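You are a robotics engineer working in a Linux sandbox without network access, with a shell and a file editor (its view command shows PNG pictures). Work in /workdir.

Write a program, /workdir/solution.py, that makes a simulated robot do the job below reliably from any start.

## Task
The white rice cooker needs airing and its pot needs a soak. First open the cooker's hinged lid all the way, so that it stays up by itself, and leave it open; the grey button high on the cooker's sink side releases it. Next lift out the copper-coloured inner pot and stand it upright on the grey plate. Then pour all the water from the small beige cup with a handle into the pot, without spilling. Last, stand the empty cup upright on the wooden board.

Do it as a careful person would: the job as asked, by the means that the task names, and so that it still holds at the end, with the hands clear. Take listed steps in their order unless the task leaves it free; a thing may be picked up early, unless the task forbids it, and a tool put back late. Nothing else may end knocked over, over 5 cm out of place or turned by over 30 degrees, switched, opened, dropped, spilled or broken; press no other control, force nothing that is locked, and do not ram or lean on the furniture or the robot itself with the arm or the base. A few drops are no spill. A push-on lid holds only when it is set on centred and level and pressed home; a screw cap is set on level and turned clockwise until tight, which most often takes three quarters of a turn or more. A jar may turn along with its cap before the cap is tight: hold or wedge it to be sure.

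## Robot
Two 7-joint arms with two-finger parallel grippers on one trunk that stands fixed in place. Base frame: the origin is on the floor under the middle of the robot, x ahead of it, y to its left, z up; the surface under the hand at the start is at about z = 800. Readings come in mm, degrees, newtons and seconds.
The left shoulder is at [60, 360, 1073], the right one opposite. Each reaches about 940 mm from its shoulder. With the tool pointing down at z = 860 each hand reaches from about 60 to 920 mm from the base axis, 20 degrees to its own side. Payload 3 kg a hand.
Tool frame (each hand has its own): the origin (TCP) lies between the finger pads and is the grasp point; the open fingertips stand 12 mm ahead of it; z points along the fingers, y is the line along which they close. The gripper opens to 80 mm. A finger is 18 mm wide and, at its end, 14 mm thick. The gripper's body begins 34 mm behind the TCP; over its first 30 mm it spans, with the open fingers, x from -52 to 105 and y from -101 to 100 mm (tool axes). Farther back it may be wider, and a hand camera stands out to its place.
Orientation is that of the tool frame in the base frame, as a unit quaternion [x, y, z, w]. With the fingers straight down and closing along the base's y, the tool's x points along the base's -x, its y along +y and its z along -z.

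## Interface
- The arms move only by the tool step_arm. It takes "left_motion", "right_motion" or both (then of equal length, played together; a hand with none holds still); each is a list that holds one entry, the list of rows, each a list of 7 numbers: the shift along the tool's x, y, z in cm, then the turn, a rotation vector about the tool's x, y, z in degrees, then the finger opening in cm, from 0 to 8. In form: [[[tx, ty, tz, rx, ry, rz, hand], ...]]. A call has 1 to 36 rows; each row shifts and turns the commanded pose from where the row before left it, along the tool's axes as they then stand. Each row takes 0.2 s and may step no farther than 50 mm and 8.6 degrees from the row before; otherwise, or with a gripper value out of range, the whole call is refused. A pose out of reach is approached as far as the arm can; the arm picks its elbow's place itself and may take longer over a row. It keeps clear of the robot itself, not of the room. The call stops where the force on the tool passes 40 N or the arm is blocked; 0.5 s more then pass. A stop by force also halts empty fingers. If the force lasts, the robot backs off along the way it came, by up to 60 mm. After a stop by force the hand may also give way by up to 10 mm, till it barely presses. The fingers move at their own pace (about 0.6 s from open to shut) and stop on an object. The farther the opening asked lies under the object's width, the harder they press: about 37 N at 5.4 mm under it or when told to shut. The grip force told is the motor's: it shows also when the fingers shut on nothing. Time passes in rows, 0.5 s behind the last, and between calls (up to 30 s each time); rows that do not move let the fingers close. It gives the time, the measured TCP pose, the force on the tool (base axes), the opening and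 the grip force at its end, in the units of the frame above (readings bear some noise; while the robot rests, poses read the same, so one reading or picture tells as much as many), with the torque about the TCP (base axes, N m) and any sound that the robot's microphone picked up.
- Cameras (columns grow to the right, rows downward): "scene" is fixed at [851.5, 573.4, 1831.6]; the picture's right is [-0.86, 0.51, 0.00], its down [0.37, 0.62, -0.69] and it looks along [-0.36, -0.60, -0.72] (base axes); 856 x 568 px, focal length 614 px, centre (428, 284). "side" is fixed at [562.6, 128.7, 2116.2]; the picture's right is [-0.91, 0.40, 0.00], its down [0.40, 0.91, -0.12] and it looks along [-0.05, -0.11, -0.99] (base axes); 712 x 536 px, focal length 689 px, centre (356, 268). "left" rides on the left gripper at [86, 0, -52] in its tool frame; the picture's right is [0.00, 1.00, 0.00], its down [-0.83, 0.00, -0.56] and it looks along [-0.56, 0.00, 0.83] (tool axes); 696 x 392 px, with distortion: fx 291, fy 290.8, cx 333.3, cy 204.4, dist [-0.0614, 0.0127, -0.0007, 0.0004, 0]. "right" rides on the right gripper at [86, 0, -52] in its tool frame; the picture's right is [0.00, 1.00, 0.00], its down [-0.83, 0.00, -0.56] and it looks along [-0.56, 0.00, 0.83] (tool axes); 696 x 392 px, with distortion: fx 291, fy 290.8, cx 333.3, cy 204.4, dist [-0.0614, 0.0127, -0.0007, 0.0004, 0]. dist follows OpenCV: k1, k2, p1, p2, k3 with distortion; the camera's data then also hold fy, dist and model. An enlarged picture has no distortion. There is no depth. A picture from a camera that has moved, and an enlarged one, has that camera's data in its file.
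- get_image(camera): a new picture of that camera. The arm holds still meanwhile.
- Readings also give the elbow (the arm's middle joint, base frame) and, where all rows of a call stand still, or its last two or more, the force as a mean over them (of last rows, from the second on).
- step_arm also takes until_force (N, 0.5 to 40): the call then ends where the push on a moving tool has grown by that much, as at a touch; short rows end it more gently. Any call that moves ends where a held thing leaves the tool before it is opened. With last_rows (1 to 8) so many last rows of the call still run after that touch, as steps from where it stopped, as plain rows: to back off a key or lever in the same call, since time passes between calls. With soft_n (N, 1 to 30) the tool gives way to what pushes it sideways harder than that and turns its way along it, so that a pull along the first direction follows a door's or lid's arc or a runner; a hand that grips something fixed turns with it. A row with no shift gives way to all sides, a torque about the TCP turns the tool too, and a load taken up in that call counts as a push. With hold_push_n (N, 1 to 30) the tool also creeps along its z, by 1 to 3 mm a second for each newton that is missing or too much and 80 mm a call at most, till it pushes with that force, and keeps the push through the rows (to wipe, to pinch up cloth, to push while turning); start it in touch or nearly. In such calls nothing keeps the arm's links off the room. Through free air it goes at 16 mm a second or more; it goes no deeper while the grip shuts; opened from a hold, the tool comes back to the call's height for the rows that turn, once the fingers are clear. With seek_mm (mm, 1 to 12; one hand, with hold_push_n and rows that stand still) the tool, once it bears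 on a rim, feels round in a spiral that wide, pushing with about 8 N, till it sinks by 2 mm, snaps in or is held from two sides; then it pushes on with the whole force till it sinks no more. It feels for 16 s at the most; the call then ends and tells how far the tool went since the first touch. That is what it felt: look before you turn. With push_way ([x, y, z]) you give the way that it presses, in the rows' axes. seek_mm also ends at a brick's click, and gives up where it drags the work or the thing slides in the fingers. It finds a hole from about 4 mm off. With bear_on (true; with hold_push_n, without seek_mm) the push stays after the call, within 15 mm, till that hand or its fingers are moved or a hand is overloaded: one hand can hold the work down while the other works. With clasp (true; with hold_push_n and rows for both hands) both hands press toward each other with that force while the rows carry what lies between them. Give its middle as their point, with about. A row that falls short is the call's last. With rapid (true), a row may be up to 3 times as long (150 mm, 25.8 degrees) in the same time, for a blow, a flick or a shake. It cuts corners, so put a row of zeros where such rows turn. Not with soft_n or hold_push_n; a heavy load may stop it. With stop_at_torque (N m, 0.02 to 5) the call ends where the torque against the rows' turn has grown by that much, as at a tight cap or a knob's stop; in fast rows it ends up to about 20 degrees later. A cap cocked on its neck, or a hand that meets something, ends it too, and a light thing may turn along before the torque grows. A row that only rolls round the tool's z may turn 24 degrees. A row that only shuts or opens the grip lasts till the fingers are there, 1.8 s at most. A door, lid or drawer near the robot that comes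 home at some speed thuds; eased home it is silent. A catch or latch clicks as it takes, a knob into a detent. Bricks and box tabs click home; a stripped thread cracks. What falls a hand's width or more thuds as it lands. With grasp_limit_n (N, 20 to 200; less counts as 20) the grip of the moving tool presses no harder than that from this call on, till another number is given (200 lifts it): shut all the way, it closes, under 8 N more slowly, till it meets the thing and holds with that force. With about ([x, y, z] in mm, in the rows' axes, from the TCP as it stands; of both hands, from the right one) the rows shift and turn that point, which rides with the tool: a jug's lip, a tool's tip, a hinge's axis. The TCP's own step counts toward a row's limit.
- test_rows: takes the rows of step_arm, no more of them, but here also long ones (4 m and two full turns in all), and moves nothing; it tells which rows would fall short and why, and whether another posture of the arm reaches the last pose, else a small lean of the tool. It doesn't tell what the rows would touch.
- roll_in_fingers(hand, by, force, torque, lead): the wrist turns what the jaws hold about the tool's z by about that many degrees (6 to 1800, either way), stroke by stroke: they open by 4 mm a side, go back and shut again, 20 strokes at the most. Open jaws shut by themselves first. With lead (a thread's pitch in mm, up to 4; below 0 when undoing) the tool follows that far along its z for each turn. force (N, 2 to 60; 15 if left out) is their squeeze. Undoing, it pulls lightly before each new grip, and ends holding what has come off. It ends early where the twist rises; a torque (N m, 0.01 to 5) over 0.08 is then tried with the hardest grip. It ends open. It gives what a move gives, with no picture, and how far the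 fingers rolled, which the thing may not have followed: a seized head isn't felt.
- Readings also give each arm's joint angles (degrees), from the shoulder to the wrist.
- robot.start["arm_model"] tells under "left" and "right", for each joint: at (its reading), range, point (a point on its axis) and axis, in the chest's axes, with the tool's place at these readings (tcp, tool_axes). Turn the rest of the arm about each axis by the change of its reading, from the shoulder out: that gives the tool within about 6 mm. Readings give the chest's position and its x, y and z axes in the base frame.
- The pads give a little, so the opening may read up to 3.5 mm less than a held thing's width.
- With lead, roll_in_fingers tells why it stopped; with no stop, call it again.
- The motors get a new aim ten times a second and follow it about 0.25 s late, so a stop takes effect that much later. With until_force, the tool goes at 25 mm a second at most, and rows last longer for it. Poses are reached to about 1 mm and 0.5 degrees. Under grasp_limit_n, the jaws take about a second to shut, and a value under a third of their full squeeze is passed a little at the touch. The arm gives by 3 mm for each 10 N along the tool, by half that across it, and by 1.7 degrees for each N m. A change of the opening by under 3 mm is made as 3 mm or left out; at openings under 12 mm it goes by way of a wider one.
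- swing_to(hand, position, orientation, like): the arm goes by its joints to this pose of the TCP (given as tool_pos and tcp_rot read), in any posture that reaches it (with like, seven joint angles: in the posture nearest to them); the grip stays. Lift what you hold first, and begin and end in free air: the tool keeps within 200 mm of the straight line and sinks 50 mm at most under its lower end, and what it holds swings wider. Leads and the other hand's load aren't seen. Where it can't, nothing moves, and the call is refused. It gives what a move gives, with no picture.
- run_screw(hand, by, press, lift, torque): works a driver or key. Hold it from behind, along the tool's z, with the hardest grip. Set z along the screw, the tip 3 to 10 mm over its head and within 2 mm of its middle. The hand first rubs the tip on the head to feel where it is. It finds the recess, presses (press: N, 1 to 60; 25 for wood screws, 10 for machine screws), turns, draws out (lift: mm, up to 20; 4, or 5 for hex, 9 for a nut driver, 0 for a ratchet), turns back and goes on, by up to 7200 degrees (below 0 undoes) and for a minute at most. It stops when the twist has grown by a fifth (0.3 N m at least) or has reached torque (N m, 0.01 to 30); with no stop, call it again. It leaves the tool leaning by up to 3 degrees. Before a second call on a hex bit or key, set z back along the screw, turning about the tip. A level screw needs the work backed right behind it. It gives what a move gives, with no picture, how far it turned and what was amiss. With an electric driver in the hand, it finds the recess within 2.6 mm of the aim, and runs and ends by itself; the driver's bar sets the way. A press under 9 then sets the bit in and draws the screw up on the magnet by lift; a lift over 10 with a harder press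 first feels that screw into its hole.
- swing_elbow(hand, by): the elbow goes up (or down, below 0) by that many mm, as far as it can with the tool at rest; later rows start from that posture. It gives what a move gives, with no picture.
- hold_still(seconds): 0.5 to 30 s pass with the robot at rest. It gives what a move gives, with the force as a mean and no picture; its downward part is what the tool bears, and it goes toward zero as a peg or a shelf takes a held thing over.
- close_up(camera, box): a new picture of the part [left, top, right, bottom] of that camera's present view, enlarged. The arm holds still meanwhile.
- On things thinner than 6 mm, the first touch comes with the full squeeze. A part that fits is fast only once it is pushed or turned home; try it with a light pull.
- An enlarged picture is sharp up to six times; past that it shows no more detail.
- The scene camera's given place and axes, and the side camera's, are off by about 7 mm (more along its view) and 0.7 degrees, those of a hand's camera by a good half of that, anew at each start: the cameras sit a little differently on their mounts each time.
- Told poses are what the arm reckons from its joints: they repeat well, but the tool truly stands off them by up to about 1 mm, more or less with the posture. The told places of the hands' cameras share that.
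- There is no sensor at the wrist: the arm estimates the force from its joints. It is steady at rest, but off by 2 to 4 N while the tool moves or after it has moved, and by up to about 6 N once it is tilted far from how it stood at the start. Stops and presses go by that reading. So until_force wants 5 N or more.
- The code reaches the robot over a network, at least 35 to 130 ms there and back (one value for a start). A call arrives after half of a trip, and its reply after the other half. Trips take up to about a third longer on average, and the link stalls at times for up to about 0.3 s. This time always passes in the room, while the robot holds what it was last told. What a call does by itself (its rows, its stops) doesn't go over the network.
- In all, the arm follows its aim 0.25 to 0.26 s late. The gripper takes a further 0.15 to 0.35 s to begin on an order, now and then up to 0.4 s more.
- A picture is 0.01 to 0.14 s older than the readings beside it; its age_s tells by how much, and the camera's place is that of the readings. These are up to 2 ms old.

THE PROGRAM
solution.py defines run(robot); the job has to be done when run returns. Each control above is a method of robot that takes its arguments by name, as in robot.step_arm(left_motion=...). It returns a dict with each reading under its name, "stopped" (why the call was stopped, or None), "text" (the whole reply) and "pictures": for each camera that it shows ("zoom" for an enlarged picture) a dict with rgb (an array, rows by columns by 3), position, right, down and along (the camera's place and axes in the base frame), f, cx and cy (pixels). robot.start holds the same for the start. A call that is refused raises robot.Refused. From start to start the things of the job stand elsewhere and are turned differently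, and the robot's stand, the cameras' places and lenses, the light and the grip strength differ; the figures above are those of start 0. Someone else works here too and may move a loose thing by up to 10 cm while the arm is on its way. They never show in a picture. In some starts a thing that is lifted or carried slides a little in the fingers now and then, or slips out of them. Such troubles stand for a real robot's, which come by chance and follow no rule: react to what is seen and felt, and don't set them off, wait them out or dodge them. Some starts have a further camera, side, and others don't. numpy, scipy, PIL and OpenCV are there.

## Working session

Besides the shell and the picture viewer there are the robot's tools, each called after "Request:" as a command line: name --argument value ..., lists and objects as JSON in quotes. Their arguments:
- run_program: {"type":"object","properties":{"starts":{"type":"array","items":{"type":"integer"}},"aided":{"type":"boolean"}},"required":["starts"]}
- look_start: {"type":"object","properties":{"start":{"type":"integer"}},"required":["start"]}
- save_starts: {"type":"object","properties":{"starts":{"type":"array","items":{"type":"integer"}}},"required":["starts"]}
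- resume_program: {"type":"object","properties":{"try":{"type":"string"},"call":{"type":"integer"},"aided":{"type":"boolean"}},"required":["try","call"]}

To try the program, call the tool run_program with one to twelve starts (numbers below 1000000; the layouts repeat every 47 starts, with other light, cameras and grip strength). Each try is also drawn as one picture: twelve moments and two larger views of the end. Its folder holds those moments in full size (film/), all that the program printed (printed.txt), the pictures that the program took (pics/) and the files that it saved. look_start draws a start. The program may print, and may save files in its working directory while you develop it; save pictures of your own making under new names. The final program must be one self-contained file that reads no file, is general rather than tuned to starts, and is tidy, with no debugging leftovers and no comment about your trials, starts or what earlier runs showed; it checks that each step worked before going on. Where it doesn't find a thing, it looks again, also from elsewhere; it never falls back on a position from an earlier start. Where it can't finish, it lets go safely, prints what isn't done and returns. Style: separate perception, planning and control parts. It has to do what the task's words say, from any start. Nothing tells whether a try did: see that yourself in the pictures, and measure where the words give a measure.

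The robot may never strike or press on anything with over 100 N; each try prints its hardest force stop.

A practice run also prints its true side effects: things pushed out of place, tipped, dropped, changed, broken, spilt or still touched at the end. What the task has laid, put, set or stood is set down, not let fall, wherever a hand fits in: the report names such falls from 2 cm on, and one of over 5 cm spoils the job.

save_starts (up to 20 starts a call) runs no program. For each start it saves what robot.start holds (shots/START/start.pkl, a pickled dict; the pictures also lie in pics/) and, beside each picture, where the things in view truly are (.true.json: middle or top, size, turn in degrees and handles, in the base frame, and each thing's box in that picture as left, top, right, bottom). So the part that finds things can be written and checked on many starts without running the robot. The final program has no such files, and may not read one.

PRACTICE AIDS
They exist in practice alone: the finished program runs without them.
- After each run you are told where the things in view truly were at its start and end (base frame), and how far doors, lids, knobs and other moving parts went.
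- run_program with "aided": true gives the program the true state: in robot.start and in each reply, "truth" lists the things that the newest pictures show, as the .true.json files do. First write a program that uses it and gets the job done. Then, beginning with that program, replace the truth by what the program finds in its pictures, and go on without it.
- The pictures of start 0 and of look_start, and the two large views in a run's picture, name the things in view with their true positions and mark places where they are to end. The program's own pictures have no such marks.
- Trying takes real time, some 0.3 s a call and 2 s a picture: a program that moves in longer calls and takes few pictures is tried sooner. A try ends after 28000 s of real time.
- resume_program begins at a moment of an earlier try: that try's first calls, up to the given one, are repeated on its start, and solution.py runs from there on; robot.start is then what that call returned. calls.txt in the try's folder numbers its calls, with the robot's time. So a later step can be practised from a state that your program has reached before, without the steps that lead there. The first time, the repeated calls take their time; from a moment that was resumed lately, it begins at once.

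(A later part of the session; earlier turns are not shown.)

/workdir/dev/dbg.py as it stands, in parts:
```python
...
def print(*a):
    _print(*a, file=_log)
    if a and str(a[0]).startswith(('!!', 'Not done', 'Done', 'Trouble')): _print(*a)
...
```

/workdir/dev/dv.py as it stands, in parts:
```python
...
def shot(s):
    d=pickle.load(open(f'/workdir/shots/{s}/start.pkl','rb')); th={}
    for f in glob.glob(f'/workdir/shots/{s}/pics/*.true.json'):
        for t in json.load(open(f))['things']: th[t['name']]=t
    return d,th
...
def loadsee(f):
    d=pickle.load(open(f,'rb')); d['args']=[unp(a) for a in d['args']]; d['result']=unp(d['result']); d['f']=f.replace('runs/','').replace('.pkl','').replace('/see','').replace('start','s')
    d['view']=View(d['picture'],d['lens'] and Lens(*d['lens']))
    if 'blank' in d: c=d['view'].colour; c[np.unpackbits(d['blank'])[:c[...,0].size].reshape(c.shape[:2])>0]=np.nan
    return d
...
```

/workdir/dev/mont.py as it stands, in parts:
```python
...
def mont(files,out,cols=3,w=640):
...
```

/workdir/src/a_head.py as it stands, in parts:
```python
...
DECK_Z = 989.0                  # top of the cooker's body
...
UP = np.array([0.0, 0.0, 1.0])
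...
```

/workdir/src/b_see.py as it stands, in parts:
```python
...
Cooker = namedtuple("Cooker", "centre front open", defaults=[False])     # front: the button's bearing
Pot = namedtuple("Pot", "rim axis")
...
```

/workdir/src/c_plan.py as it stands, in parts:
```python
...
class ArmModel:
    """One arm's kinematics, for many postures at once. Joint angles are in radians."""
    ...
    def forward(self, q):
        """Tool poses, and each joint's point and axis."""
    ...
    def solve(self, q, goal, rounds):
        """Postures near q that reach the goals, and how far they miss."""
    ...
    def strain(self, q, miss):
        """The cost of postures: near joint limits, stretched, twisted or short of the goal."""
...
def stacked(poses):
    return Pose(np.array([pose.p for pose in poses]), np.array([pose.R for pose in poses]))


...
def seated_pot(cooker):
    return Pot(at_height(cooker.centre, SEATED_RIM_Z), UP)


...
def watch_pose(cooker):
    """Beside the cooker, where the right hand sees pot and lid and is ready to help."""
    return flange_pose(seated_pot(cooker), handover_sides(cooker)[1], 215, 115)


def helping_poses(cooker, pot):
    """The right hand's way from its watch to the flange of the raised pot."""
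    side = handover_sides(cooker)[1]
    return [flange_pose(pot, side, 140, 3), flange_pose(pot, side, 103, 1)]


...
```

Request:
run_program --starts '[8,7,14,17]' --aided true

```text
start 8: the program ran to its end; ended at 203 s after 103 calls; force stops 0; side effects: none; picture: runs/024_start8/film.png
truly, at the start (base frame, mm): rice cooker lid middle [767.0, 60.0, 1016.0], turned to 1.5 degrees (shut 0.0, open 86.0); side plate middle [308.0, 109.0, 810.0], turned -7.0 degrees; cup middle [271.0, -107.0, 834.0], turned 24.0 degrees; wooden board middle [560.0, -392.0, 806.0], turned -141.0 degrees
truly, at the end (base frame, mm): rice cooker lid middle [789.0, -79.0, 1121.0], turned to 86.0 degrees (shut 0.0, open 86.0); inner pot middle [309.0, 108.0, 871.0], turned -18.0 degrees; side plate middle [306.0, 108.0, 810.0], turned -4.0 degrees; cup middle [270.0, -117.0, 834.0], turned -17.0 degrees; wooden board middle [560.0, -392.0, 806.0], turned -141.0 degrees
truly, parts that move: rice cooker lid turns from 0 (shut) to 86 (open) degrees: 1.5 at the start, 1.5 to 86 on the way, 86 at the end; lid release button slides from 0 (shut) to 5 (open) mm: -0 at the start, -0 to 4.5 on the way, -0 at the end; cook lever slides from 0 (shut) to 14 (open) mm: -0 at the start, -0 to -0 on the way, -0 at the end; tap knob turns from 0 (shut) to 180 (open) degrees: 0 at the start, 0 to 0 on the way, 0 at the end; soap pump slides from 0 (shut) to 16 (open) mm: -0 at the start, -0 to -0 on the way, -0 at the end; right soap box clip turns from 0 (shut) to 90 (open) degrees: 60 at the start, 60 to 60 on the way, 60 at the end; stove knob turns from 0 (shut) to 160 (open) degrees: 0 at the start, 0 to 0 on the way, 0 at the end; pot sensor slides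 from 0 (shut) to 5 (open) mm: -0 at the start, -0 to -0 on the way, -0 at the end
!! MISSED 19 find_resting_pot
!! MISSED 21 find_board
Trouble: the board under the cup is not to be seen.
!! MISSED 23 find_board
Trouble: the board under the cup is not to be seen.
!! MISSED 25 find_board
Trouble: the board under the cup is not to be seen.
!! MISSED 27 find_board
Trouble: the board under the cup is not to be seen.
Not done: standing the cup on the board.

start 7: the program ran to its end; ended at 188 s after 90 calls; force stops 0; side effects: none; picture: runs/024_start7/film.png
truly, at the start (base frame, mm): rice cooker lid middle [767.0, 110.0, 1016.0], turned to 1.5 degrees (shut 0.0, open 86.0); side plate middle [350.0, 369.0, 810.0], turned 168.0 degrees; cup middle [379.0, -147.0, 834.0], turned -176.0 degrees; wooden board middle [467.0, -357.0, 809.0], turned -49.0 degrees
truly, at the end (base frame, mm): rice cooker lid middle [789.0, -29.0, 1121.0], turned to 86.0 degrees (shut 0.0, open 86.0); inner pot middle [349.0, 368.0, 871.0], turned 117.0 degrees; side plate middle [351.0, 368.0, 810.0], turned 167.0 degrees; cup middle [456.0, -364.0, 849.0], turned -154.0 degrees; wooden board middle [468.0, -357.0, 809.0], turned -49.0 degrees
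truly, parts that move: rice cooker lid turns from 0 (shut) to 86 (open) degrees: 1.5 at the start, 1.5 to 86 on the way, 86 at the end; lid release button slides from 0 (shut) to 5 (open) mm: -0 at the start, -0 to 2.9 on the way, -0 at the end; cook lever slides from 0 (shut) to 14 (open) mm: -0 at the start, -0 to -0 on the way, -0 at the end; tap knob turns from 0 (shut) to 180 (open) degrees: 0 at the start, 0 to 0 on the way, 0 at the end; soap pump slides from 0 (shut) to 16 (open) mm: -0 at the start, -0 to -0 on the way, -0 at the end; right soap box clip turns from 0 (shut) to 90 (open) degrees: 60 at the start, 60 to 60 on the way, 60 at the end; stove knob turns from 0 (shut) to 160 (open) degrees: 0 at the start, 0 to 0 on the way, 0 at the end
Done.

start 14: the program ran to its end; ended at 188 s after 86 calls; force stops 0; side effects: none; picture: runs/024_start14/film.png
truly, at the start (base frame, mm): rice cooker lid middle [767.0, 60.0, 1016.0], turned to 1.5 degrees (shut 0.0, open 86.0); side plate middle [327.0, 28.0, 810.0], turned -74.0 degrees; cup middle [329.0, -202.0, 834.0], turned -15.0 degrees; wooden board middle [437.0, -448.0, 806.0], turned -120.0 degrees
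truly, at the end (base frame, mm): rice cooker lid middle [789.0, -79.0, 1121.0], turned to 86.0 degrees (shut 0.0, open 86.0); inner pot middle [327.0, 26.0, 870.0], turned -168.0 degrees; side plate middle [328.0, 26.0, 810.0], turned -75.0 degrees; cup middle [433.0, -469.0, 846.0], turned -102.0 degrees; wooden board middle [437.0, -448.0, 806.0], turned -120.0 degrees
truly, parts that move: rice cooker lid turns from 0 (shut) to 86 (open) degrees: 1.5 at the start, 1.5 to 86 on the way, 86 at the end; lid release button slides from 0 (shut) to 5 (open) mm: -0 at the start, -0 to 2 on the way, -0 at the end; cook lever slides from 0 (shut) to 14 (open) mm: -0 at the start, -0 to -0 on the way, -0 at the end; tap knob turns from 0 (shut) to 180 (open) degrees: 0 at the start, 0 to 0 on the way, 0 at the end; soap pump slides from 0 (shut) to 16 (open) mm: -0 at the start, -0 to -0 on the way, -0 at the end; right soap box clip turns from 0 (shut) to 90 (open) degrees: 60 at the start, 60 to 60 on the way, 60 at the end; stove knob turns from 0 (shut) to 160 (open) degrees: 0 at the start, 0 to 0 on the way, 0 at the end; pot sensor slides from 0 (shut) to 5 (open) mm: -0 at the start, -0 to -0 on the way, -0 at the end
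Done.

start 17: the program ran to its end; ended at 229 s after 121 calls; force stops 0; side effects: none; picture: runs/024_start17/film.png
truly, at the start (base frame, mm): rice cooker lid middle [767.0, 60.0, 1016.0], turned to 1.5 degrees (shut 0.0, open 86.0); side plate middle [325.0, 154.0, 810.0], turned 24.0 degrees; cup middle [322.0, -369.0, 834.0], turned 71.0 degrees; wooden board middle [551.0, -299.0, 806.0], turned 164.0 degrees
truly, at the end (base frame, mm): rice cooker lid middle [789.0, -79.0, 1121.0], turned to 86.0 degrees (shut 0.0, open 86.0); inner pot middle [324.0, 152.0, 870.0], turned 103.0 degrees; side plate middle [326.0, 154.0, 810.0], turned 23.0 degrees; cup middle [563.0, -309.0, 846.0], turned -37.0 degrees; wooden board middle [551.0, -299.0, 806.0], turned 164.0 degrees
truly, parts that move: rice cooker lid turns from 0 (shut) to 86 (open) degrees: 1.5 at the start, 1.5 to 86 on the way, 86 at the end; lid release button slides from 0 (shut) to 5 (open) mm: -0 at the start, -0 to 3.5 on the way, -0 at the end; cook lever slides from 0 (shut) to 14 (open) mm: -0 at the start, -0 to -0 on the way, -0 at the end; tap knob turns from 0 (shut) to 180 (open) degrees: 0 at the start, 0 to 0 on the way, 0 at the end; soap pump slides from 0 (shut) to 16 (open) mm: -0 at the start, -0 to -0 on the way, -0 at the end; right soap box clip turns from 0 (shut) to 90 (open) degrees: 60 at the start, 60 to 60 on the way, 60 at the end; stove knob turns from 0 (shut) to 160 (open) degrees: 0 at the start, 0 to 0 on the way, 0 at the end; pot sensor slides from 0 (shut) to 5 (open) mm: -0 at the start, -0 to -0 on the way, -0 at the end
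Trouble: the right hand did not get where it was sent (out of reach).
Trouble: the pot slipped out of the left hand.
Trouble: the pot slipped out of the left hand.
Done.
```

```bash
cd /workdir && cat runs/024_start17/log.txt | cut -c1-190 | sed -n '1,125p'
```

```text
== survey
SEE 1 calibrate -> [ 0.4 -1.1  4.6] | true - (0.5s) [0]
SEE 2 find_cooker -> ([765.9, 62.2, 989.0] 97.3 False) | true [767.0, 60.0, 1016.0] yaw None tilt None now 1.5 (0.3s) [0]
SEE 3 calibrate -> [ 0.1  2.9 -3.2] | true - (0.6s) [0]
== open_lid
== press_button
    2.9 l  2 p[ 440.4  202.1 1414.2] w0.0 F[0 0 0] q[  8 -15  11  82   3 112  20]  
    7.0 l 17 p[ 727.9  359.6 1050.4] w0.0 F[-1 -1 -1] q[-11  30  -6  92  71  89  56]  
SEE 4 find_front -> ([766.4, 61.8, 989.0] 98.9 False) | true [767.0, 60.0, 1016.0] yaw None tilt None now 1.5 (0.4s) [0]
    9.4 l  8 p[734.7 266.3 964.4] w0.0 F[ 0  0 -2] q[-9 38  0 97 83 82 46]  
SEE 5 find_front -> ([766.3, 61.0, 989.0] 99.0 False) | true [767.0, 60.0, 1016.0] yaw None tilt None now 1.5 (0.4s) [0]
   10.9 l  3 p[739.4 228.3 964.6] w0.0 F[-3  0 -1] q[-6 38  2 97 85 79 46]  
   13.5 l 10 p[741.9 216.7 965.1] w0.0 F[-2  3 -1] q[-6 38  2 97 86 78 46]  ['heard: click']
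   16.4 l 12 p[ 720.1  354.5 1050.6] w0.0 F[ 0  1 -1] q[-12  28  -5  96  71  86  55]  
   20.5 r 16 p[ 576.6  -39.8 1100.4] w80.1 F[-1 -1  2] q[ 24   4  13 142  16 -32  80]  
SEE 6 find_lid_angle -> 85.0 | true [789.0, -79.0, 1121.0] yaw None tilt None now 86.0 (0.1s) [0.72]
== lift_pot
   22.0 l  2 p[ 720.1  354.6 1050.5] w29.9 F[ 0  1 -1] q[-12  28  -5  96  71  86  55]  
   23.8 r  2 p[ 576.3  -40.  1100.7] w25.5 F[-2 -1  2] q[ 24   4  13 142  16 -32  80]  
   31.1 l 33 p[ 697.4  125.6 1105.7] w29.9 F[-1  0 -2] q[  13   23    9   82   -4   75 -111]  
SEE 7 find_seated_pot -> ([765.6, 61.3, 986.0] [0.0, 0.0, 1.0]) | true [767.0, 62.0, 926.0] yaw -91.0 tilt 0 now None (0.1s) [0.07]
   33.2 l  7 p[ 696.   124.9 1006.9] w29.9 F[-1  0  0] q[  13   26    9   92   -5   62 -110]  
   36.3 l 14 p[697.  125.6 994.1] w29.9 F[1 0 0] q[  12   27    9   92   -5   61 -110] stopped in row 12 (left hand): the force on the tool changed by as much as  
   37.6 l  2 p[697.  125.7 994.4] w11.7 F[-1  1 -1] q[  12   27    9   93   -5   60 -110]  
          held [765.0, 61.0, 926.0] yaw -92.0 tilt 0 now None in tool [-1.6 93.6 68.8]
   40.6 l 12 p[ 697.7  126.  1047.6] w11.4 F[ 1 -3 -6] q[  12   24   10   89   -4   67 -110]  
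          held [762.0, 64.0, 973.0] yaw -93.0 tilt 4 now None in tool [-1.8 89.  75. ]
SEE 8 find_held_pot -> ([765.7, 60.1, 1033.3] [0.06, -0.051, 0.997]) | true [762.0, 64.0, 973.0] yaw -93.0 tilt 4 now None (0.2s) [0]
   42.6 r  6 p[ 620.8  -16.6 1062.5] w25.5 F[-1  0  2] q[ 56  16 -25 133   2 -33  96]  
Trouble: the right hand did not get where it was sent (out of reach).
== withdraw
== withdraw
   45.8 l 35 p[696.9 126.1 994.4] w11.4 F[-2 -1 -1] q[  12   27   10   93   -5   60 -110] stopped in row 13 (left hand): the force on the tool changed by as much as  
          held [764.0, 61.0, 926.0] yaw -93.0 tilt 0 now None in tool [-2. 93. 69.]
   46.9 l  2 p[696.9 126.1 994.3] w29.4 F[-2 -1 -1] q[  12   27   10   93   -5   60 -110]  
   50.1 l 13 p[ 696.7  125.8 1054. ] w29.4 F[-2 -1 -2] q[  12   24   10   88   -4   68 -110]  
   53.2 l 13 p[ 696.3  125.9 1114.6] w29.4 F[-1 -1 -2] q[  12   22   11   82   -4   76 -110]  
== lift_pot
    TEST right hand would fall short: row 23 (row 23: joint 6 at its end (1 is at the shoulder); short by 24.0 mm and 0.0 degrees; another posture of the arm reaches the last pose)
    TEST right hand would fall short: row 23 (row 23: joint 6 at its end (1 is at the shoulder); short by 31.0 mm and 0.0 degrees; another posture of the arm reaches the last pose)
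   57.5 r 13 p[ 575.4  -39.9 1101.3] w25.5 F[-2  1  4] q[125  46 -94 129 133  23  -2]  
   58.3 l  1 p[ 696.3  126.3 1105.8] w29.4 F[-1  1 -1] q[  12   23   11   82   -4   75 -110]  
SEE 9 find_seated_pot -> ([762.6, 60.5, 986.0] [0.0, 0.0, 1.0]) | true [764.0, 61.0, 926.0] yaw -93.0 tilt 0 now None (0.1s) [0.04]
   60.5 l  7 p[ 694.6  124.2 1005.9] w29.4 F[-1  0  1] q[  11   26   11   93   -5   62 -109]  
   63.5 l 13 p[694.2 124.9 994.2] w29.4 F[-1  0  1] q[  11   27   11   94   -5   60 -109] stopped in row 13 (left hand): the force on the tool changed by as much as  
   64.9 l  2 p[694.3 124.8 994.4] w11.7 F[ 0 -1  0] q[  11   27   11   94   -5   60 -109]  
          held [763.0, 62.0, 926.0] yaw -92.0 tilt 0 now None in tool [ 0.6 92.9 68.6]
   67.1 l 12 p[ 694.   124.7 1039. ] w0.0 F[-1 -1 -1] q[  11   24   11   90   -5   66 -110] stopped in row 9 (left hand): the held thing left the tool; the commanded p 
   68.4 l  2 p[ 694.   124.9 1038.9] w29.9 F[-2  0 -3] q[  11   24   11   90   -5   66 -110]  
Trouble: the pot slipped out of the left hand.
== withdraw
   71.4 l 12 p[ 693.8  125.1 1099.3] w29.9 F[ 0 -1 -2] q[  11   23   12   84   -5   74 -110]  
== withdraw
== lift_pot
   72.3 l  1 p[ 693.9  125.2 1105.2] w29.9 F[-1 -1  2] q[  11   23   12   83   -5   75 -110]  
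SEE 10 find_seated_pot -> ([762.4, 62.0, 986.0] [0.0, 0.0, 1.0]) | true [764.0, 62.0, 926.0] yaw -89.0 tilt 0 now None (0.1s) [0.06]
   74.4 l  7 p[ 692.5  126.  1006.1] w29.9 F[-2  0 -1] q[  10   26   12   93   -6   62 -109]  
   77.0 l 13 p[693.8 126.9 994. ] w29.9 F[-2  0  0] q[  10   27   12   94   -6   60 -109] stopped in row 10 (left hand): the force on the tool changed by as much as  
   78.3 l  2 p[694.9 127.9 994.2] w11.7 F[ 1  1 -3] q[  10   26   11   94   -6   60 -108]  
          held [762.0, 63.0, 926.0] yaw -91.0 tilt 0 now None in tool [-3.2 93.1 68.4]
   80.4 l 11 p[ 693.4  126.8 1039.8] w0.0 F[-2  0 -1] q[  10   24   12   90   -5   66 -110] stopped in row 9 (left hand): the held thing left the tool; the commanded p 
   81.7 l  2 p[ 693.5  126.8 1039.6] w29.9 F[-2  0 -1] q[  10   24   12   90   -5   66 -110]  
Trouble: the pot slipped out of the left hand.
== withdraw
   84.7 l 12 p[ 692.9  126.6 1099.7] w29.9 F[ 0  0 -1] q[  10   22   12   84   -5   74 -110]  
== withdraw
== lift_pot
   85.5 l  1 p[ 693.8  127.  1106.5] w29.9 F[-1  1 -1] q[  10   22   12   83   -5   75 -110]  
SEE 11 find_seated_pot -> ([762.5, 63.5, 986.0] [0.0, 0.0, 1.0]) | true [764.0, 63.0, 926.0] yaw -87.0 tilt 0 now None (0.1s) [0.06]
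   87.7 l  7 p[ 693.4  127.1 1005.1] w29.9 F[-1  1  0] q[  10   26   12   93   -6   62 -110]  
   90.6 l 13 p[693.2 127.  994. ] w29.9 F[ 1 -1  0] q[  10   27   12   94   -6   61 -109] stopped in row 12 (left hand): the force on the tool changed by as much as  
   92.0 l  2 p[694.6 128.  994.3] w12.2 F[2 0 0] q[  10   26   12   94   -6   60 -108]  
          held [762.0, 63.0, 926.0] yaw -89.0 tilt 0 now None in tool [-3.3 93.5 68.4]
   94.7 l 11 p[ 693.6  126.9 1045.6] w12.0 F[ 2 -3 -8] q[  10   24   13   90   -6   67 -109]  
          held [761.0, 65.0, 974.0] yaw -91.0 tilt 5 now None in tool [-0.1 91.4 71.8]
SEE 12 find_held_pot -> ([761.3, 59.5, 1033.7] [-0.009, -0.08, 0.997]) | true [761.0, 65.0, 974.0] yaw -91.0 tilt 5 now None (0.2s) [0]
   97.0 r  7 p[ 637.4   -6.1 1030.5] w25.5 F[-3  0  2] q[106  56 -79 117 142  27  -3]  
   99.1 r  8 p[ 670.7   11.4 1029. ] w25.5 F[-2  1  2] q[ 99  58 -75 109 140  26   0]  
  100.4 r  2 p[ 671.    12.4 1030. ] w8.6 F[-2  1  3] q[ 99  58 -75 109 141  26   0]  
          held [761.0, 65.0, 974.0] yaw -91.0 tilt 5 now None in tool [  4.2  -7.3 118. ]
  102.2 l  2 p[ 693.1  127.2 1046. ] w29.9 F[-1 -1 -1] q[   9   24   13   90   -5   67 -109]  
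  104.6 l  9 p[ 697.7  123.2 1007.2] w29.9 F[ 0 -2  0] q[  10   27   13   91   -6   62 -109]  
  106.3 l  2 p[ 698.6  122.8 1003.4] w3.4 F[ 1 -2 -1] q[  10   27   12   91   -7   62 -108] stopped in row 2 (right hand): the held thing left the tool; the commanded  
          held [762.0, 64.0, 949.0] yaw -92.0 tilt 4 now None in tool [-0.9 86.6 54.2]
  107.6 r  2 p[ 670.9   12.  1029.8] w26.0 F[-1  1  2] q[ 99  57 -75 109 140  25   1]  
  110.0 r  9 p[ 572.1  -37.7 1100. ] w26.0 F[-1  0  1] q[126  44 -94 129 133  22  -3]  
SEE 13 find_held_pot -> ([766.2, 63.5, 1009.2] [0.086, -0.014, 0.996]) | true [762.0, 64.0, 949.0] yaw -92.0 tilt 4 now None (0.2s) [0]
  112.3 l  4 p[ 695.9  123.1 1003.6] w3.4 F[-2  0 -1] q[  10   24   12   97   -8   55 -107]  
          held [762.0, 65.0, 954.0] yaw -92.0 tilt 0 now None in tool [-1.1 84.8 54.8]
  118.4 l 24 p[ 693.4  123.3 1122.4] w3.4 F[-1  0 -6] q[   9   19   14   88   -6   69 -108]  
          held [761.0, 64.0, 1074.0] yaw -92.0 tilt 1 now None in tool [-1.3 86.  55.1]
== stand_pot
  120.2 r  2 p[ 572.   -37.5 1100.7] w79.8 F[-1  0  2] q[126  44 -94 129 133  22  -3]  
== search
  125.2 r 18 p[ 450.2 -259.4 1307.8] w79.8 F[-1  0  0] q[ 131    3 -122   83    9  132   12]  
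SEE 14 find_plate -> [327.5, 151.5, 820.0] | true [325.0, 154.0, 810.0] yaw 24.0 tilt 0 now None (0.5s) [0.87, 1.0, 1.0]
SEE 15 find_cup -> ([317.0, -385.0, 868.0] 70.0) | true [317.1, -383.2, 834.0] yaw 71.0 tilt 0 now None (0.6s) [0.87, 0.89, 0.46, 0.46, 0.76]
  131.8 l 23 p[ 452.6  -22.1 1119.9] w3.4 F[ 0 -1 -5] q[ 24   1  22 110  -5  74  11]  
          held [505.0, 51.0, 1073.0] yaw 4.0 tilt 2 now None in tool [-1.8 85.3 54.8]
  137.0 l 23 p[ 406.8  113.  1002.9] w3.4 F[-2 -1 -4] q[ 19 -14  15 143   8  55  91]  
          held [327.0, 153.0, 956.0] yaw 103.0 tilt 2 now None in tool [-1.5 84.6 54.9]
  140.1 r  8 p[ 393.5 -127.6 1075.5] w79.8 F[-3  1  2] q[ 136    9 -126  132   53  102  -32]  
SEE 16 find_held_pot -> ([329.6, 155.8, 1014.0] [0.031, 0.016, 0.999]) | true [327.0, 153.0, 956.0] yaw 103.0 tilt 2 now None (0.2s) [0]
SEE 17 find_plate -> [324.5, 152.5, 820.0] | true [325.0, 154.0, 810.0] yaw 24.0 tilt 0 now None (0.2s) [0.55, 0.67, 1.0]
  143.9 l 14 p[402.  110.3 936.9] w3.4 F[-1  0 -3] q[ 19  -7  17 148   6  43  94]  
          held [324.0, 151.0, 888.0] yaw 103.0 tilt 1 now None in tool [-2.1 84.3 55. ]
  147.4 l 24 p[402.6 109.8 920.1] w3.1 F[-1  1 -2] q[ 19  -4  17 148   6  41  94] stopped in row 14 (left hand): the force on the tool changed by as much as  
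          held [324.0, 151.0, 872.0] yaw 103.0 tilt 1 now None in tool [-2.1 84.6 55. ]
  148.7 l  2 p[401.1 110.1 919.4] w30.2 F[0 0 0] q[ 19  -5  17 149   6  40  94]  
  152.1 l 14 p[400.3 110.6 989.7] w30.2 F[-1  1  0] q[ 19 -14  16 145   8  52  93]  
  155.3 l 12 p[ 451.5  259.5 1307.9] w30.2 F[-1  0  1] q[ 16  -1  -6  83   8 132  14]  
== check_pot
SEE 18 find_resting_pot -> ([325.6, 155.2, 930.0] [0.0, 0.0, 1.0]) | true [324.0, 152.0, 870.0] yaw 103.0 tilt 1 now None (0.1s) [0]
SEE 19 find_plate -> [325.1, 151.8, 820.0] | true [326.0, 154.0, 810.0] yaw 23.0 tilt 0 now None (0.3s) [0.4, 0.56, 1.0]
== take_cup
== search
  158.0 r  8 p[ 451.3 -260.4 1308.6] w79.8 F[-1  0 -1] q[ 125    3 -117   83   10  132   12]  
SEE 20 find_board -> [550.0, -300.0, 812.0] | true [551.0, -299.0, 806.0] yaw 164.0 tilt 0 now None (0.2s) [0.9399999976158142, 0.05999999865889549, 0.009999999776482582]
  160.8 r  8 p[ 358.6 -372.6 1036. ] w79.8 F[0 0 0] q[ 131   27 -133  142    8   92  -13]  
SEE 21 find_cup_on_something -> ([317.5, -384.0, 868.0] 70.0) | true [317.1, -383.2, 834.0] yaw 71.0 tilt 0 now None (0.1s) [0.85, 1.0, 0.33, 0.41, 0.85, 0.81]
  167.1 r 27 p[ 319.7 -383.6  940.8] w79.8 F[0 1 1] q[ 143   27 -140  160    5   69 -209]  
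SEE 22 find_cup -> ([317.5, -384.0, 868.0] 68.0) | true [317.1, -383.2, 834.0] yaw 71.0 tilt 0 now None (0.1s) [0.65, 1.0, 0.65, 1.0, 0.61]
  168.4 r  3 p[ 320.  -383.   896.9] w79.8 F[-2  1  1] q[ 139   19 -135  162    3   60 -205]  
  170.7 r  9 p[ 320.2 -383.1  857.1] w79.8 F[-1  0  0] q[ 134   10 -130  162   -4   52 -198]  
  172.6 r  2 p[ 320.4 -382.8  857.3] w67.1 F[-2 -1  4] q[ 133   10 -130  162   -4   52 -198]  
```

```bash
cd /workdir && grep -A70 "== pour" runs/024_start8/log.txt | cut -c1-190 | head -48; python3 - <<'E'
exec(open('/workdir/dev/dv.py').read())
ims=[]
for f in ['runs/024_start8/see_19*','runs/024_start8/see_21*','runs/024_start8/see_22*']+[f'runs/024_start{k}/see_*resting_pot*' for k in (7,14,17)]:
    g=sorted(glob.glob(f)); d=loadsee(g[-2] if len(g)>1 else g[0]); im=d['picture']['rgb'][:,:,::-1].copy(); m=np.isnan(d['view'].colour[...,0]); im[m]=im[m]//2+np.uint8([60,0,60]); ims.append(im)
mont.mont(ims,'out/m.png',3,560)
E
```

```text
== pour
  138.5 r 23 p[ 289.5   97.5 1017.6] w68.1 F[-1  0 -2] q[ 72 -10  -7 149  26  13 -40]  
          held [289.6, 98.6, 995.0] yaw -77.0 tilt 0 now None in tool [22.3 -5.5 13.4]
SEE 19 find_resting_pot -> None | true [309.0, 108.0, 871.0] yaw -18.0 tilt 1 now None (0.1s) [0]
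!! MISSED 19 find_resting_pot
  141.7 l  7 p[ 462.6  308.8 1111.5] w30.0 F[0 1 1] q[ -3  15  -4 103  28 130 -20]  
SEE 20 find_resting_pot -> ([304.9, 103.8, 928.5] [0.0, 0.0, 1.0]) | true [309.0, 108.0, 871.0] yaw -18.0 tilt 1 now None (0.1s) [0]
  144.2 r  8 p[289.6  89.4 982. ] w68.1 F[-1  0 -2] q[ 77  -6 -10 150  39   9 -51]  
          held [289.6, 90.6, 960.0] yaw -77.0 tilt 0 now None in tool [21.9 -5.6 12.8]
  151.8 r 35 p[ 318.3  112.7 1033.2] w67.7 F[-1 -1  1] q[ 52  52  -9  64  48 144  -2]  
          held [299.7, 100.8, 1047.0] yaw -41.0 tilt 110 now None in tool [22.4 -5.  13.7]
  154.4 r 10 p[ 318.2  112.8 1033.1] w67.7 F[-1 -1  1] q[ 52  52  -9  64  48 144  -2]  
          held [299.7, 100.8, 1047.0] yaw -41.0 tilt 110 now None in tool [22.6 -5.1 13.6]
  158.8 r 19 p[289.1  89.4 982.3] w67.7 F[-2  0 -2] q[ 75  -6  -8 150  40   9 -52]  
          held [288.6, 90.6, 960.0] yaw -77.0 tilt 1 now None in tool [22.1 -5.2 13. ]
== stand_cup
== carry_cup
  164.1 r 22 p[ 418.9 -146.   984.3] w67.7 F[-1 -1 -2] q[ 58 -25 -30 164  24  15 -60]  
          held [418.5, -144.0, 962.0] yaw -92.0 tilt 1 now None in tool [21.7 -4.7 13.2]
  169.1 r 22 p[ 555.7 -394.7  909.2] w67.7 F[-2  1 -2] q[  95  -18 -103  146   30   17  -89]  
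          held [556.4, -392.7, 886.0] yaw -107.0 tilt 1 now None in tool [21.8 -5.1 14.2]
SEE 21 find_board -> None | true [560.0, -392.0, 806.0] yaw -141.0 tilt 0 now None (0.1s) [0.14000000059604645, 0.029999999329447746, 0.0]
!! MISSED 21 find_board
Trouble: the board under the cup is not to be seen.
== withdraw
== stand_cup
== search
  171.5 l  7 p[ 451.9  260.9 1309.2] w30.0 F[0 0 2] q[  7  -1   3  83   8 132  14]  
SEE 22 find_board -> [554.0, -384.0, 812.0] | true [560.0, -392.0, 806.0] yaw -141.0 tilt 0 now None (0.2s) [0.8500000238418579, 0.10000000149011612, 0.029999999329447746]
== carry_cup
  173.3 r  4 p[ 552.8 -386.   908.8] w67.7 F[ 0  0 -1] q[  95  -18 -101  147   31   16  -89]  
          held [553.4, -384.7, 886.0] yaw -107.0 tilt 1 now None in tool [22.1 -5.4 13.6]
SEE 23 find_board -> None | true [560.0, -392.0, 806.0] yaw -141.0 tilt 0 now None (0.1s) [0.12999999523162842, 0.03999999910593033, 0.009999999776482582]
!! MISSED 23 find_board
Trouble: the board under the cup is not to be seen.
== withdraw
== stand_cup
== search
SEE 24 find_board -> [554.0, -384.0, 812.0] | true [560.0, -392.0, 806.0] yaw -141.0 tilt 0 now None (0.2s) [0.8199999928474426, 0.11999999731779099, 0.029999999329447746]
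== carry_cup
  175.5 r  4 p[ 552.8 -386.1  907.7] w67.7 F[ 0  0 -1] q[  95  -18 -102  147   31   16  -89]  
          held [553.4, -384.7, 885.0] yaw -107.0 tilt 1 now None in tool [22.  -5.4 13.5]
SEE 25 find_board -> None | true [560.0, -392.0, 806.0] yaw -141.0 tilt 0 now None (0.1s) [0.12999999523162842, 0.05000000074505806, 0.0]
!! MISSED 25 find_board
Trouble: the board under the cup is not to be seen.
== withdraw
== stand_cup
== search
```

View /workdir/out/m.png

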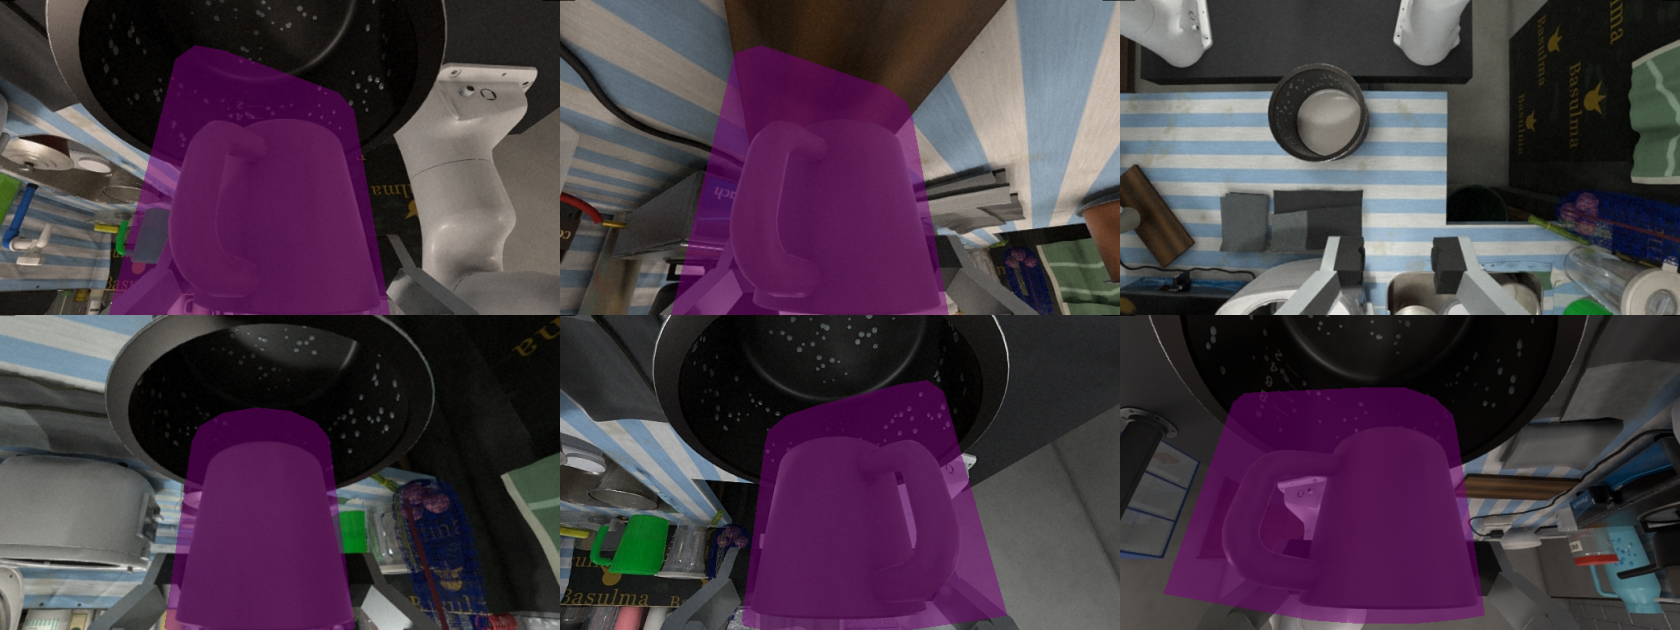

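```bash
cd /workdir && cat > dev/t11.py <<'E'
exec(open('/workdir/dev/dv.py').read()); exec(open('/workdir/src/c_plan.py').read())
d,_=shot(0); m=ArmModel(d,'right'); print(np.degrees(m.low).round(),np.degrees(m.high).round())
rng=np.random.default_rng(0)
for cx in (717,817):
  for cy in (60,160):
    ck=Cooker(np.array([cx,cy,DECK_Z]),99,True); pot=Pot(seated_pot(ck).rim+47*UP,UP)
    poses=[helping_poses(ck,pot)[1],watch_pose(ck)]
    q=rng.uniform(m.low,m.high,(300,7)); cost=0; qs=[]
    for p in poses:
        q,miss=m.solve(q,stacked([p]*300),60 if not qs else 10); cost=cost+m.strain(q,miss); qs.append(q)
    seenq=[]
    for k in np.argsort(cost):
        key=(np.sign(qs[0][k,4]),np.sign(qs[0][k,5]),np.sign(qs[0][k,6]),np.sign(qs[0][k,1]))
        if key in seenq or cost[k]>4: continue
        seenq.append(key); _,J,_=m.forward(qs[0][k][None])
        print(cx,cy,'%.2f'%cost[k],np.degrees(qs[0][k]).round().astype(int),np.degrees(qs[1][k]).round().astype(int),'elbow',J[0,3].round())
E
python3 dev/t11.py; grep -h -B1 "find_lid_angle" runs/02[234]*/log.txt | grep " r " | cut -c1-110
```

```text
[-164.  -99. -164.    6. -164.  -33. -209.] [164.  99. 164. 174. 164. 179. 119.]
717 60 1.00 [-68 -75  93 120 140  36  18] [-47 -68  80 140 130  36  18] elbow [  23.  -44. 1148.]
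717 60 1.07 [ 138  -59  -96  121 -140   41 -177] [ 113  -51  -76  141 -130   40 -176] elbow [ 320. -486. 1226.]
717 60 1.09 [ -42   56   82  121 -140   39 -175] [ -68   47  105  140 -130   37 -173] elbow [ 315. -477. 1241.]
717 60 1.11 [112  77 -87 120 140  37  20] [ 133   71 -100  140  130   37   20] elbow [  21.  -42. 1138.]
717 60 1.14 [-72 -56 101 116 142  25  -1] [-43 -45  80 135 135  20  -4] elbow [  53.  -78. 1239.]
717 60 1.17 [108  56 -79 116 142  25  -1] [ 137   45 -100  135  135   20   -4] elbow [  53.  -78. 1239.]
717 160 0.44 [  27   24   12  101 -133   15 -137] [  27    1   13  122 -128   13 -136] elbow [ 234. -253. 1328.]
717 160 0.82 [106  65 -75 102 132  17  19] [129  52 -88 123 128  14  14] elbow [  58.  -54. 1188.]
717 160 0.94 [-71 -76  98 104 131  25  30] [-50 -66  88 126 124  24  28] elbow [  39.  -41. 1138.]
717 160 1.25 [ 96  49 -61  96 144   6 -10] [125  36 -82 117 146   3 -18] elbow [ 104.  -90. 1252.]
717 160 1.34 [-81 -53 115  98 139   8   0] [-54 -39  97 118 140   5  -9] elbow [  90.  -79. 1237.]
717 160 1.48 [ 68  32 -26 115  21 -27  91] [ 89  11 -37 135  39 -30  72] elbow [ 181. -158. 1300.]
717 160 1.59 [ 154  -66  -98  110 -139   49 -181] [ 136  -55  -82  131 -129   53 -177] elbow [ 359. -413. 1193.]
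717 160 2.46 [  93   55  -74  111  -38  -32 -186] [ 119   46  -95  134  -43  -32 -190] elbow [ 125.  -83. 1234.]
717 160 2.59 [ -87  -56  105  111  -39  -32 -184] [ -61  -46   85  133  -44  -32 -188] elbow [ 124.  -81. 1230.]
717 160 2.72 [-105  -35  143  116   11  -27  105] [-74 -15 123 136  30 -28  83] elbow [ 168. -146. 1295.]
817 60 0.81 [ -24   48   61   97 -135   21 -171] [ -49   26   79  118 -135   15 -157] elbow [ 329. -401. 1254.]
817 60 0.83 [ 87  56 -68  98 135  23   1] [112  38 -85 120 132  20  -9] elbow [ 150.  -86. 1226.]
817 60 0.84 [ 83  50 -62  97 136  19  -7] [109  29 -80 118 136  14 -20] elbow [ 164. -104. 1248.]
817 60 1.02 [-87 -73  99 101 137  35  17] [-67 -63  87 124 131  37  13] elbow [ 125.  -50. 1153.]
817 60 1.17 [-94 -54 114  98 135  22  -2] [-69 -35  97 119 133  18 -12] elbow [ 155.  -92. 1234.]
817 60 1.32 [ 30  32   0 110   4 -27  87] [ 30  10   1 134   5 -29  86] elbow [ 267. -240. 1296.]
817 60 1.40 [ 36  33  -9 110  -3 -27  97] [ 41  10 -12 135   1 -29  91] elbow [ 260. -229. 1296.]
817 60 1.41 [ 148  -64 -104  101 -136   32 -187] [ 126  -49  -90  123 -130   32 -181] elbow [ 350. -450. 1194.]
817 160 0.40 [  21   39   13   80 -122    8 -154] [  18   15   15  105 -130    8 -142] elbow [ 298. -247. 1266.]
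817 160 0.45 [  38   40   -9   75 -127    0 -137] [  39   15   -7  103 -135    4 -132] elbow [ 278. -208. 1263.]
817 160 0.63 [ 76  54 -48  78 123   5   6] [ 98  34 -63 103 135   4 -13] elbow [ 191.  -97. 1215.]
817 160 0.70 [ 51  42 -18  96  12 -20  93] [ 64  19 -25 122  20 -24  85] elbow [ 247. -165. 1257.]
817 160 0.82 [ 65  48 -32  73 131  -3 -14] [ 92  30 -56 100 146   1 -29] elbow [ 220. -123. 1231.]
817 160 0.99 [-90 -75 104  85 126  23  31] [-69 -62  95 111 125  25  22] elbow [ 142.  -50. 1136.]
817 160 1.72 [-110  -50  141   76  126    0   -4] [-85 -32 121 101 141   2 -22] elbow [ 207. -111. 1226.]
817 160 1.84 [-112  -49  143   75  127   -1   -7] [-86 -31 122 101 142   1 -24] elbow [ 211. -115. 1228.]
817 160 2.26 [-112  -54  123   88  -49  -24 -185] [ -85  -43  101  116  -48  -31 -190] elbow [ 228. -124. 1224.]
817 160 2.32 [ 162  -71 -103   89 -135   39 -192] [ 143  -56  -93  115 -129   43 -184] elbow [ 374. -377. 1160.]
817 160 3.12 [-125  -42  156   96    2  -20  106] [-107  -21  143  123    9  -24   97] elbow [ 242. -160. 1256.]
   30.0 r 24 p[ 574.6   10.5 1101.6] w79.9 F[-4  4 -2] q[  48    4  -15  117 -149    7 -118]  
   23.3 r 15 p[ 627.6   10.4 1102.1] w80.1 F[-1  0  1] q[ 40  14  -2 128  20 -28  77]  
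   29.9 r 24 p[ 525.5   12.5 1100.7] w80.0 F[-3  0 -2] q[  33   -3    2  126 -139   11 -127]  
   29.4 r 24 p[ 525.2   10.4 1101.3] w80.1 F[-3 -3 -1] q[  34   -3    2  127 -139   11 -127]  
   29.3 r 24 p[ 575.6   11.3 1101.6] w79.9 F[-1  2  1] q[  38    4   -6  118 -143    8 -124]  
   29.2 r 24 p[ 581.1    8.3 1100. ] w80.0 F[ 0  2 -1] q[  38    4   -6  116 -148    6 -120]  
   24.2 r 18 p[ 576.9  -40.3 1100. ] w79.9 F[-2 -1 -2] q[  7   4  30 142  18 -32  76]  
   29.3 r 24 p[ 575.8   10.  1100.5] w80.1 F[1 3 5] q[  53    4  -20  117 -147    7 -119]  
   26.3 r 15 p[ 625.2    9.2 1100.6] w80.1 F[ 1  2 -1] q[ 55  14 -19 129  14 -26  86]  
   24.1 r 15 p[ 626.3   10.6 1099.6] w80.0 F[4 0 0] q[ 47  14 -10 128  18 -27  81]  
   30.1 r 24 p[ 574.2   61.2 1100.5] w79.9 F[0 2 1] q[  40    8   -4  114 -132    9 -134]  
   26.0 r 15 p[ 626.     7.7 1099.1] w80.1 F[1 2 3] q[ 46  14  -9 129  18 -27  80]  
   26.6 r 15 p[ 625.4   11.  1099.9] w79.9 F[ 0 -1  2] q[-70 -46  99 115 129  18   3]  
   27.5 r 22 p[ 578.7  -39.8 1101. ] w80.0 F[-2 -2  1] q[ 117  -15  -87  125 -142   13 -140]  
   20.5 r 16 p[ 576.6  -39.8 1100.4] w80.1 F[-1 -1  2] q[ 24   4  13 142  16 -32  80]  
   26.3 r 21 p[ 579.8    8.8 1101.4] w80.0 F[2 0 1] q[  30    4    2  116 -148    7 -120]  
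   27.1 r 22 p[ 577.7  -40.5 1099.9] w79.9 F[0 0 0] q[ 116  -21  -86  126 -138   16 -149]  
```

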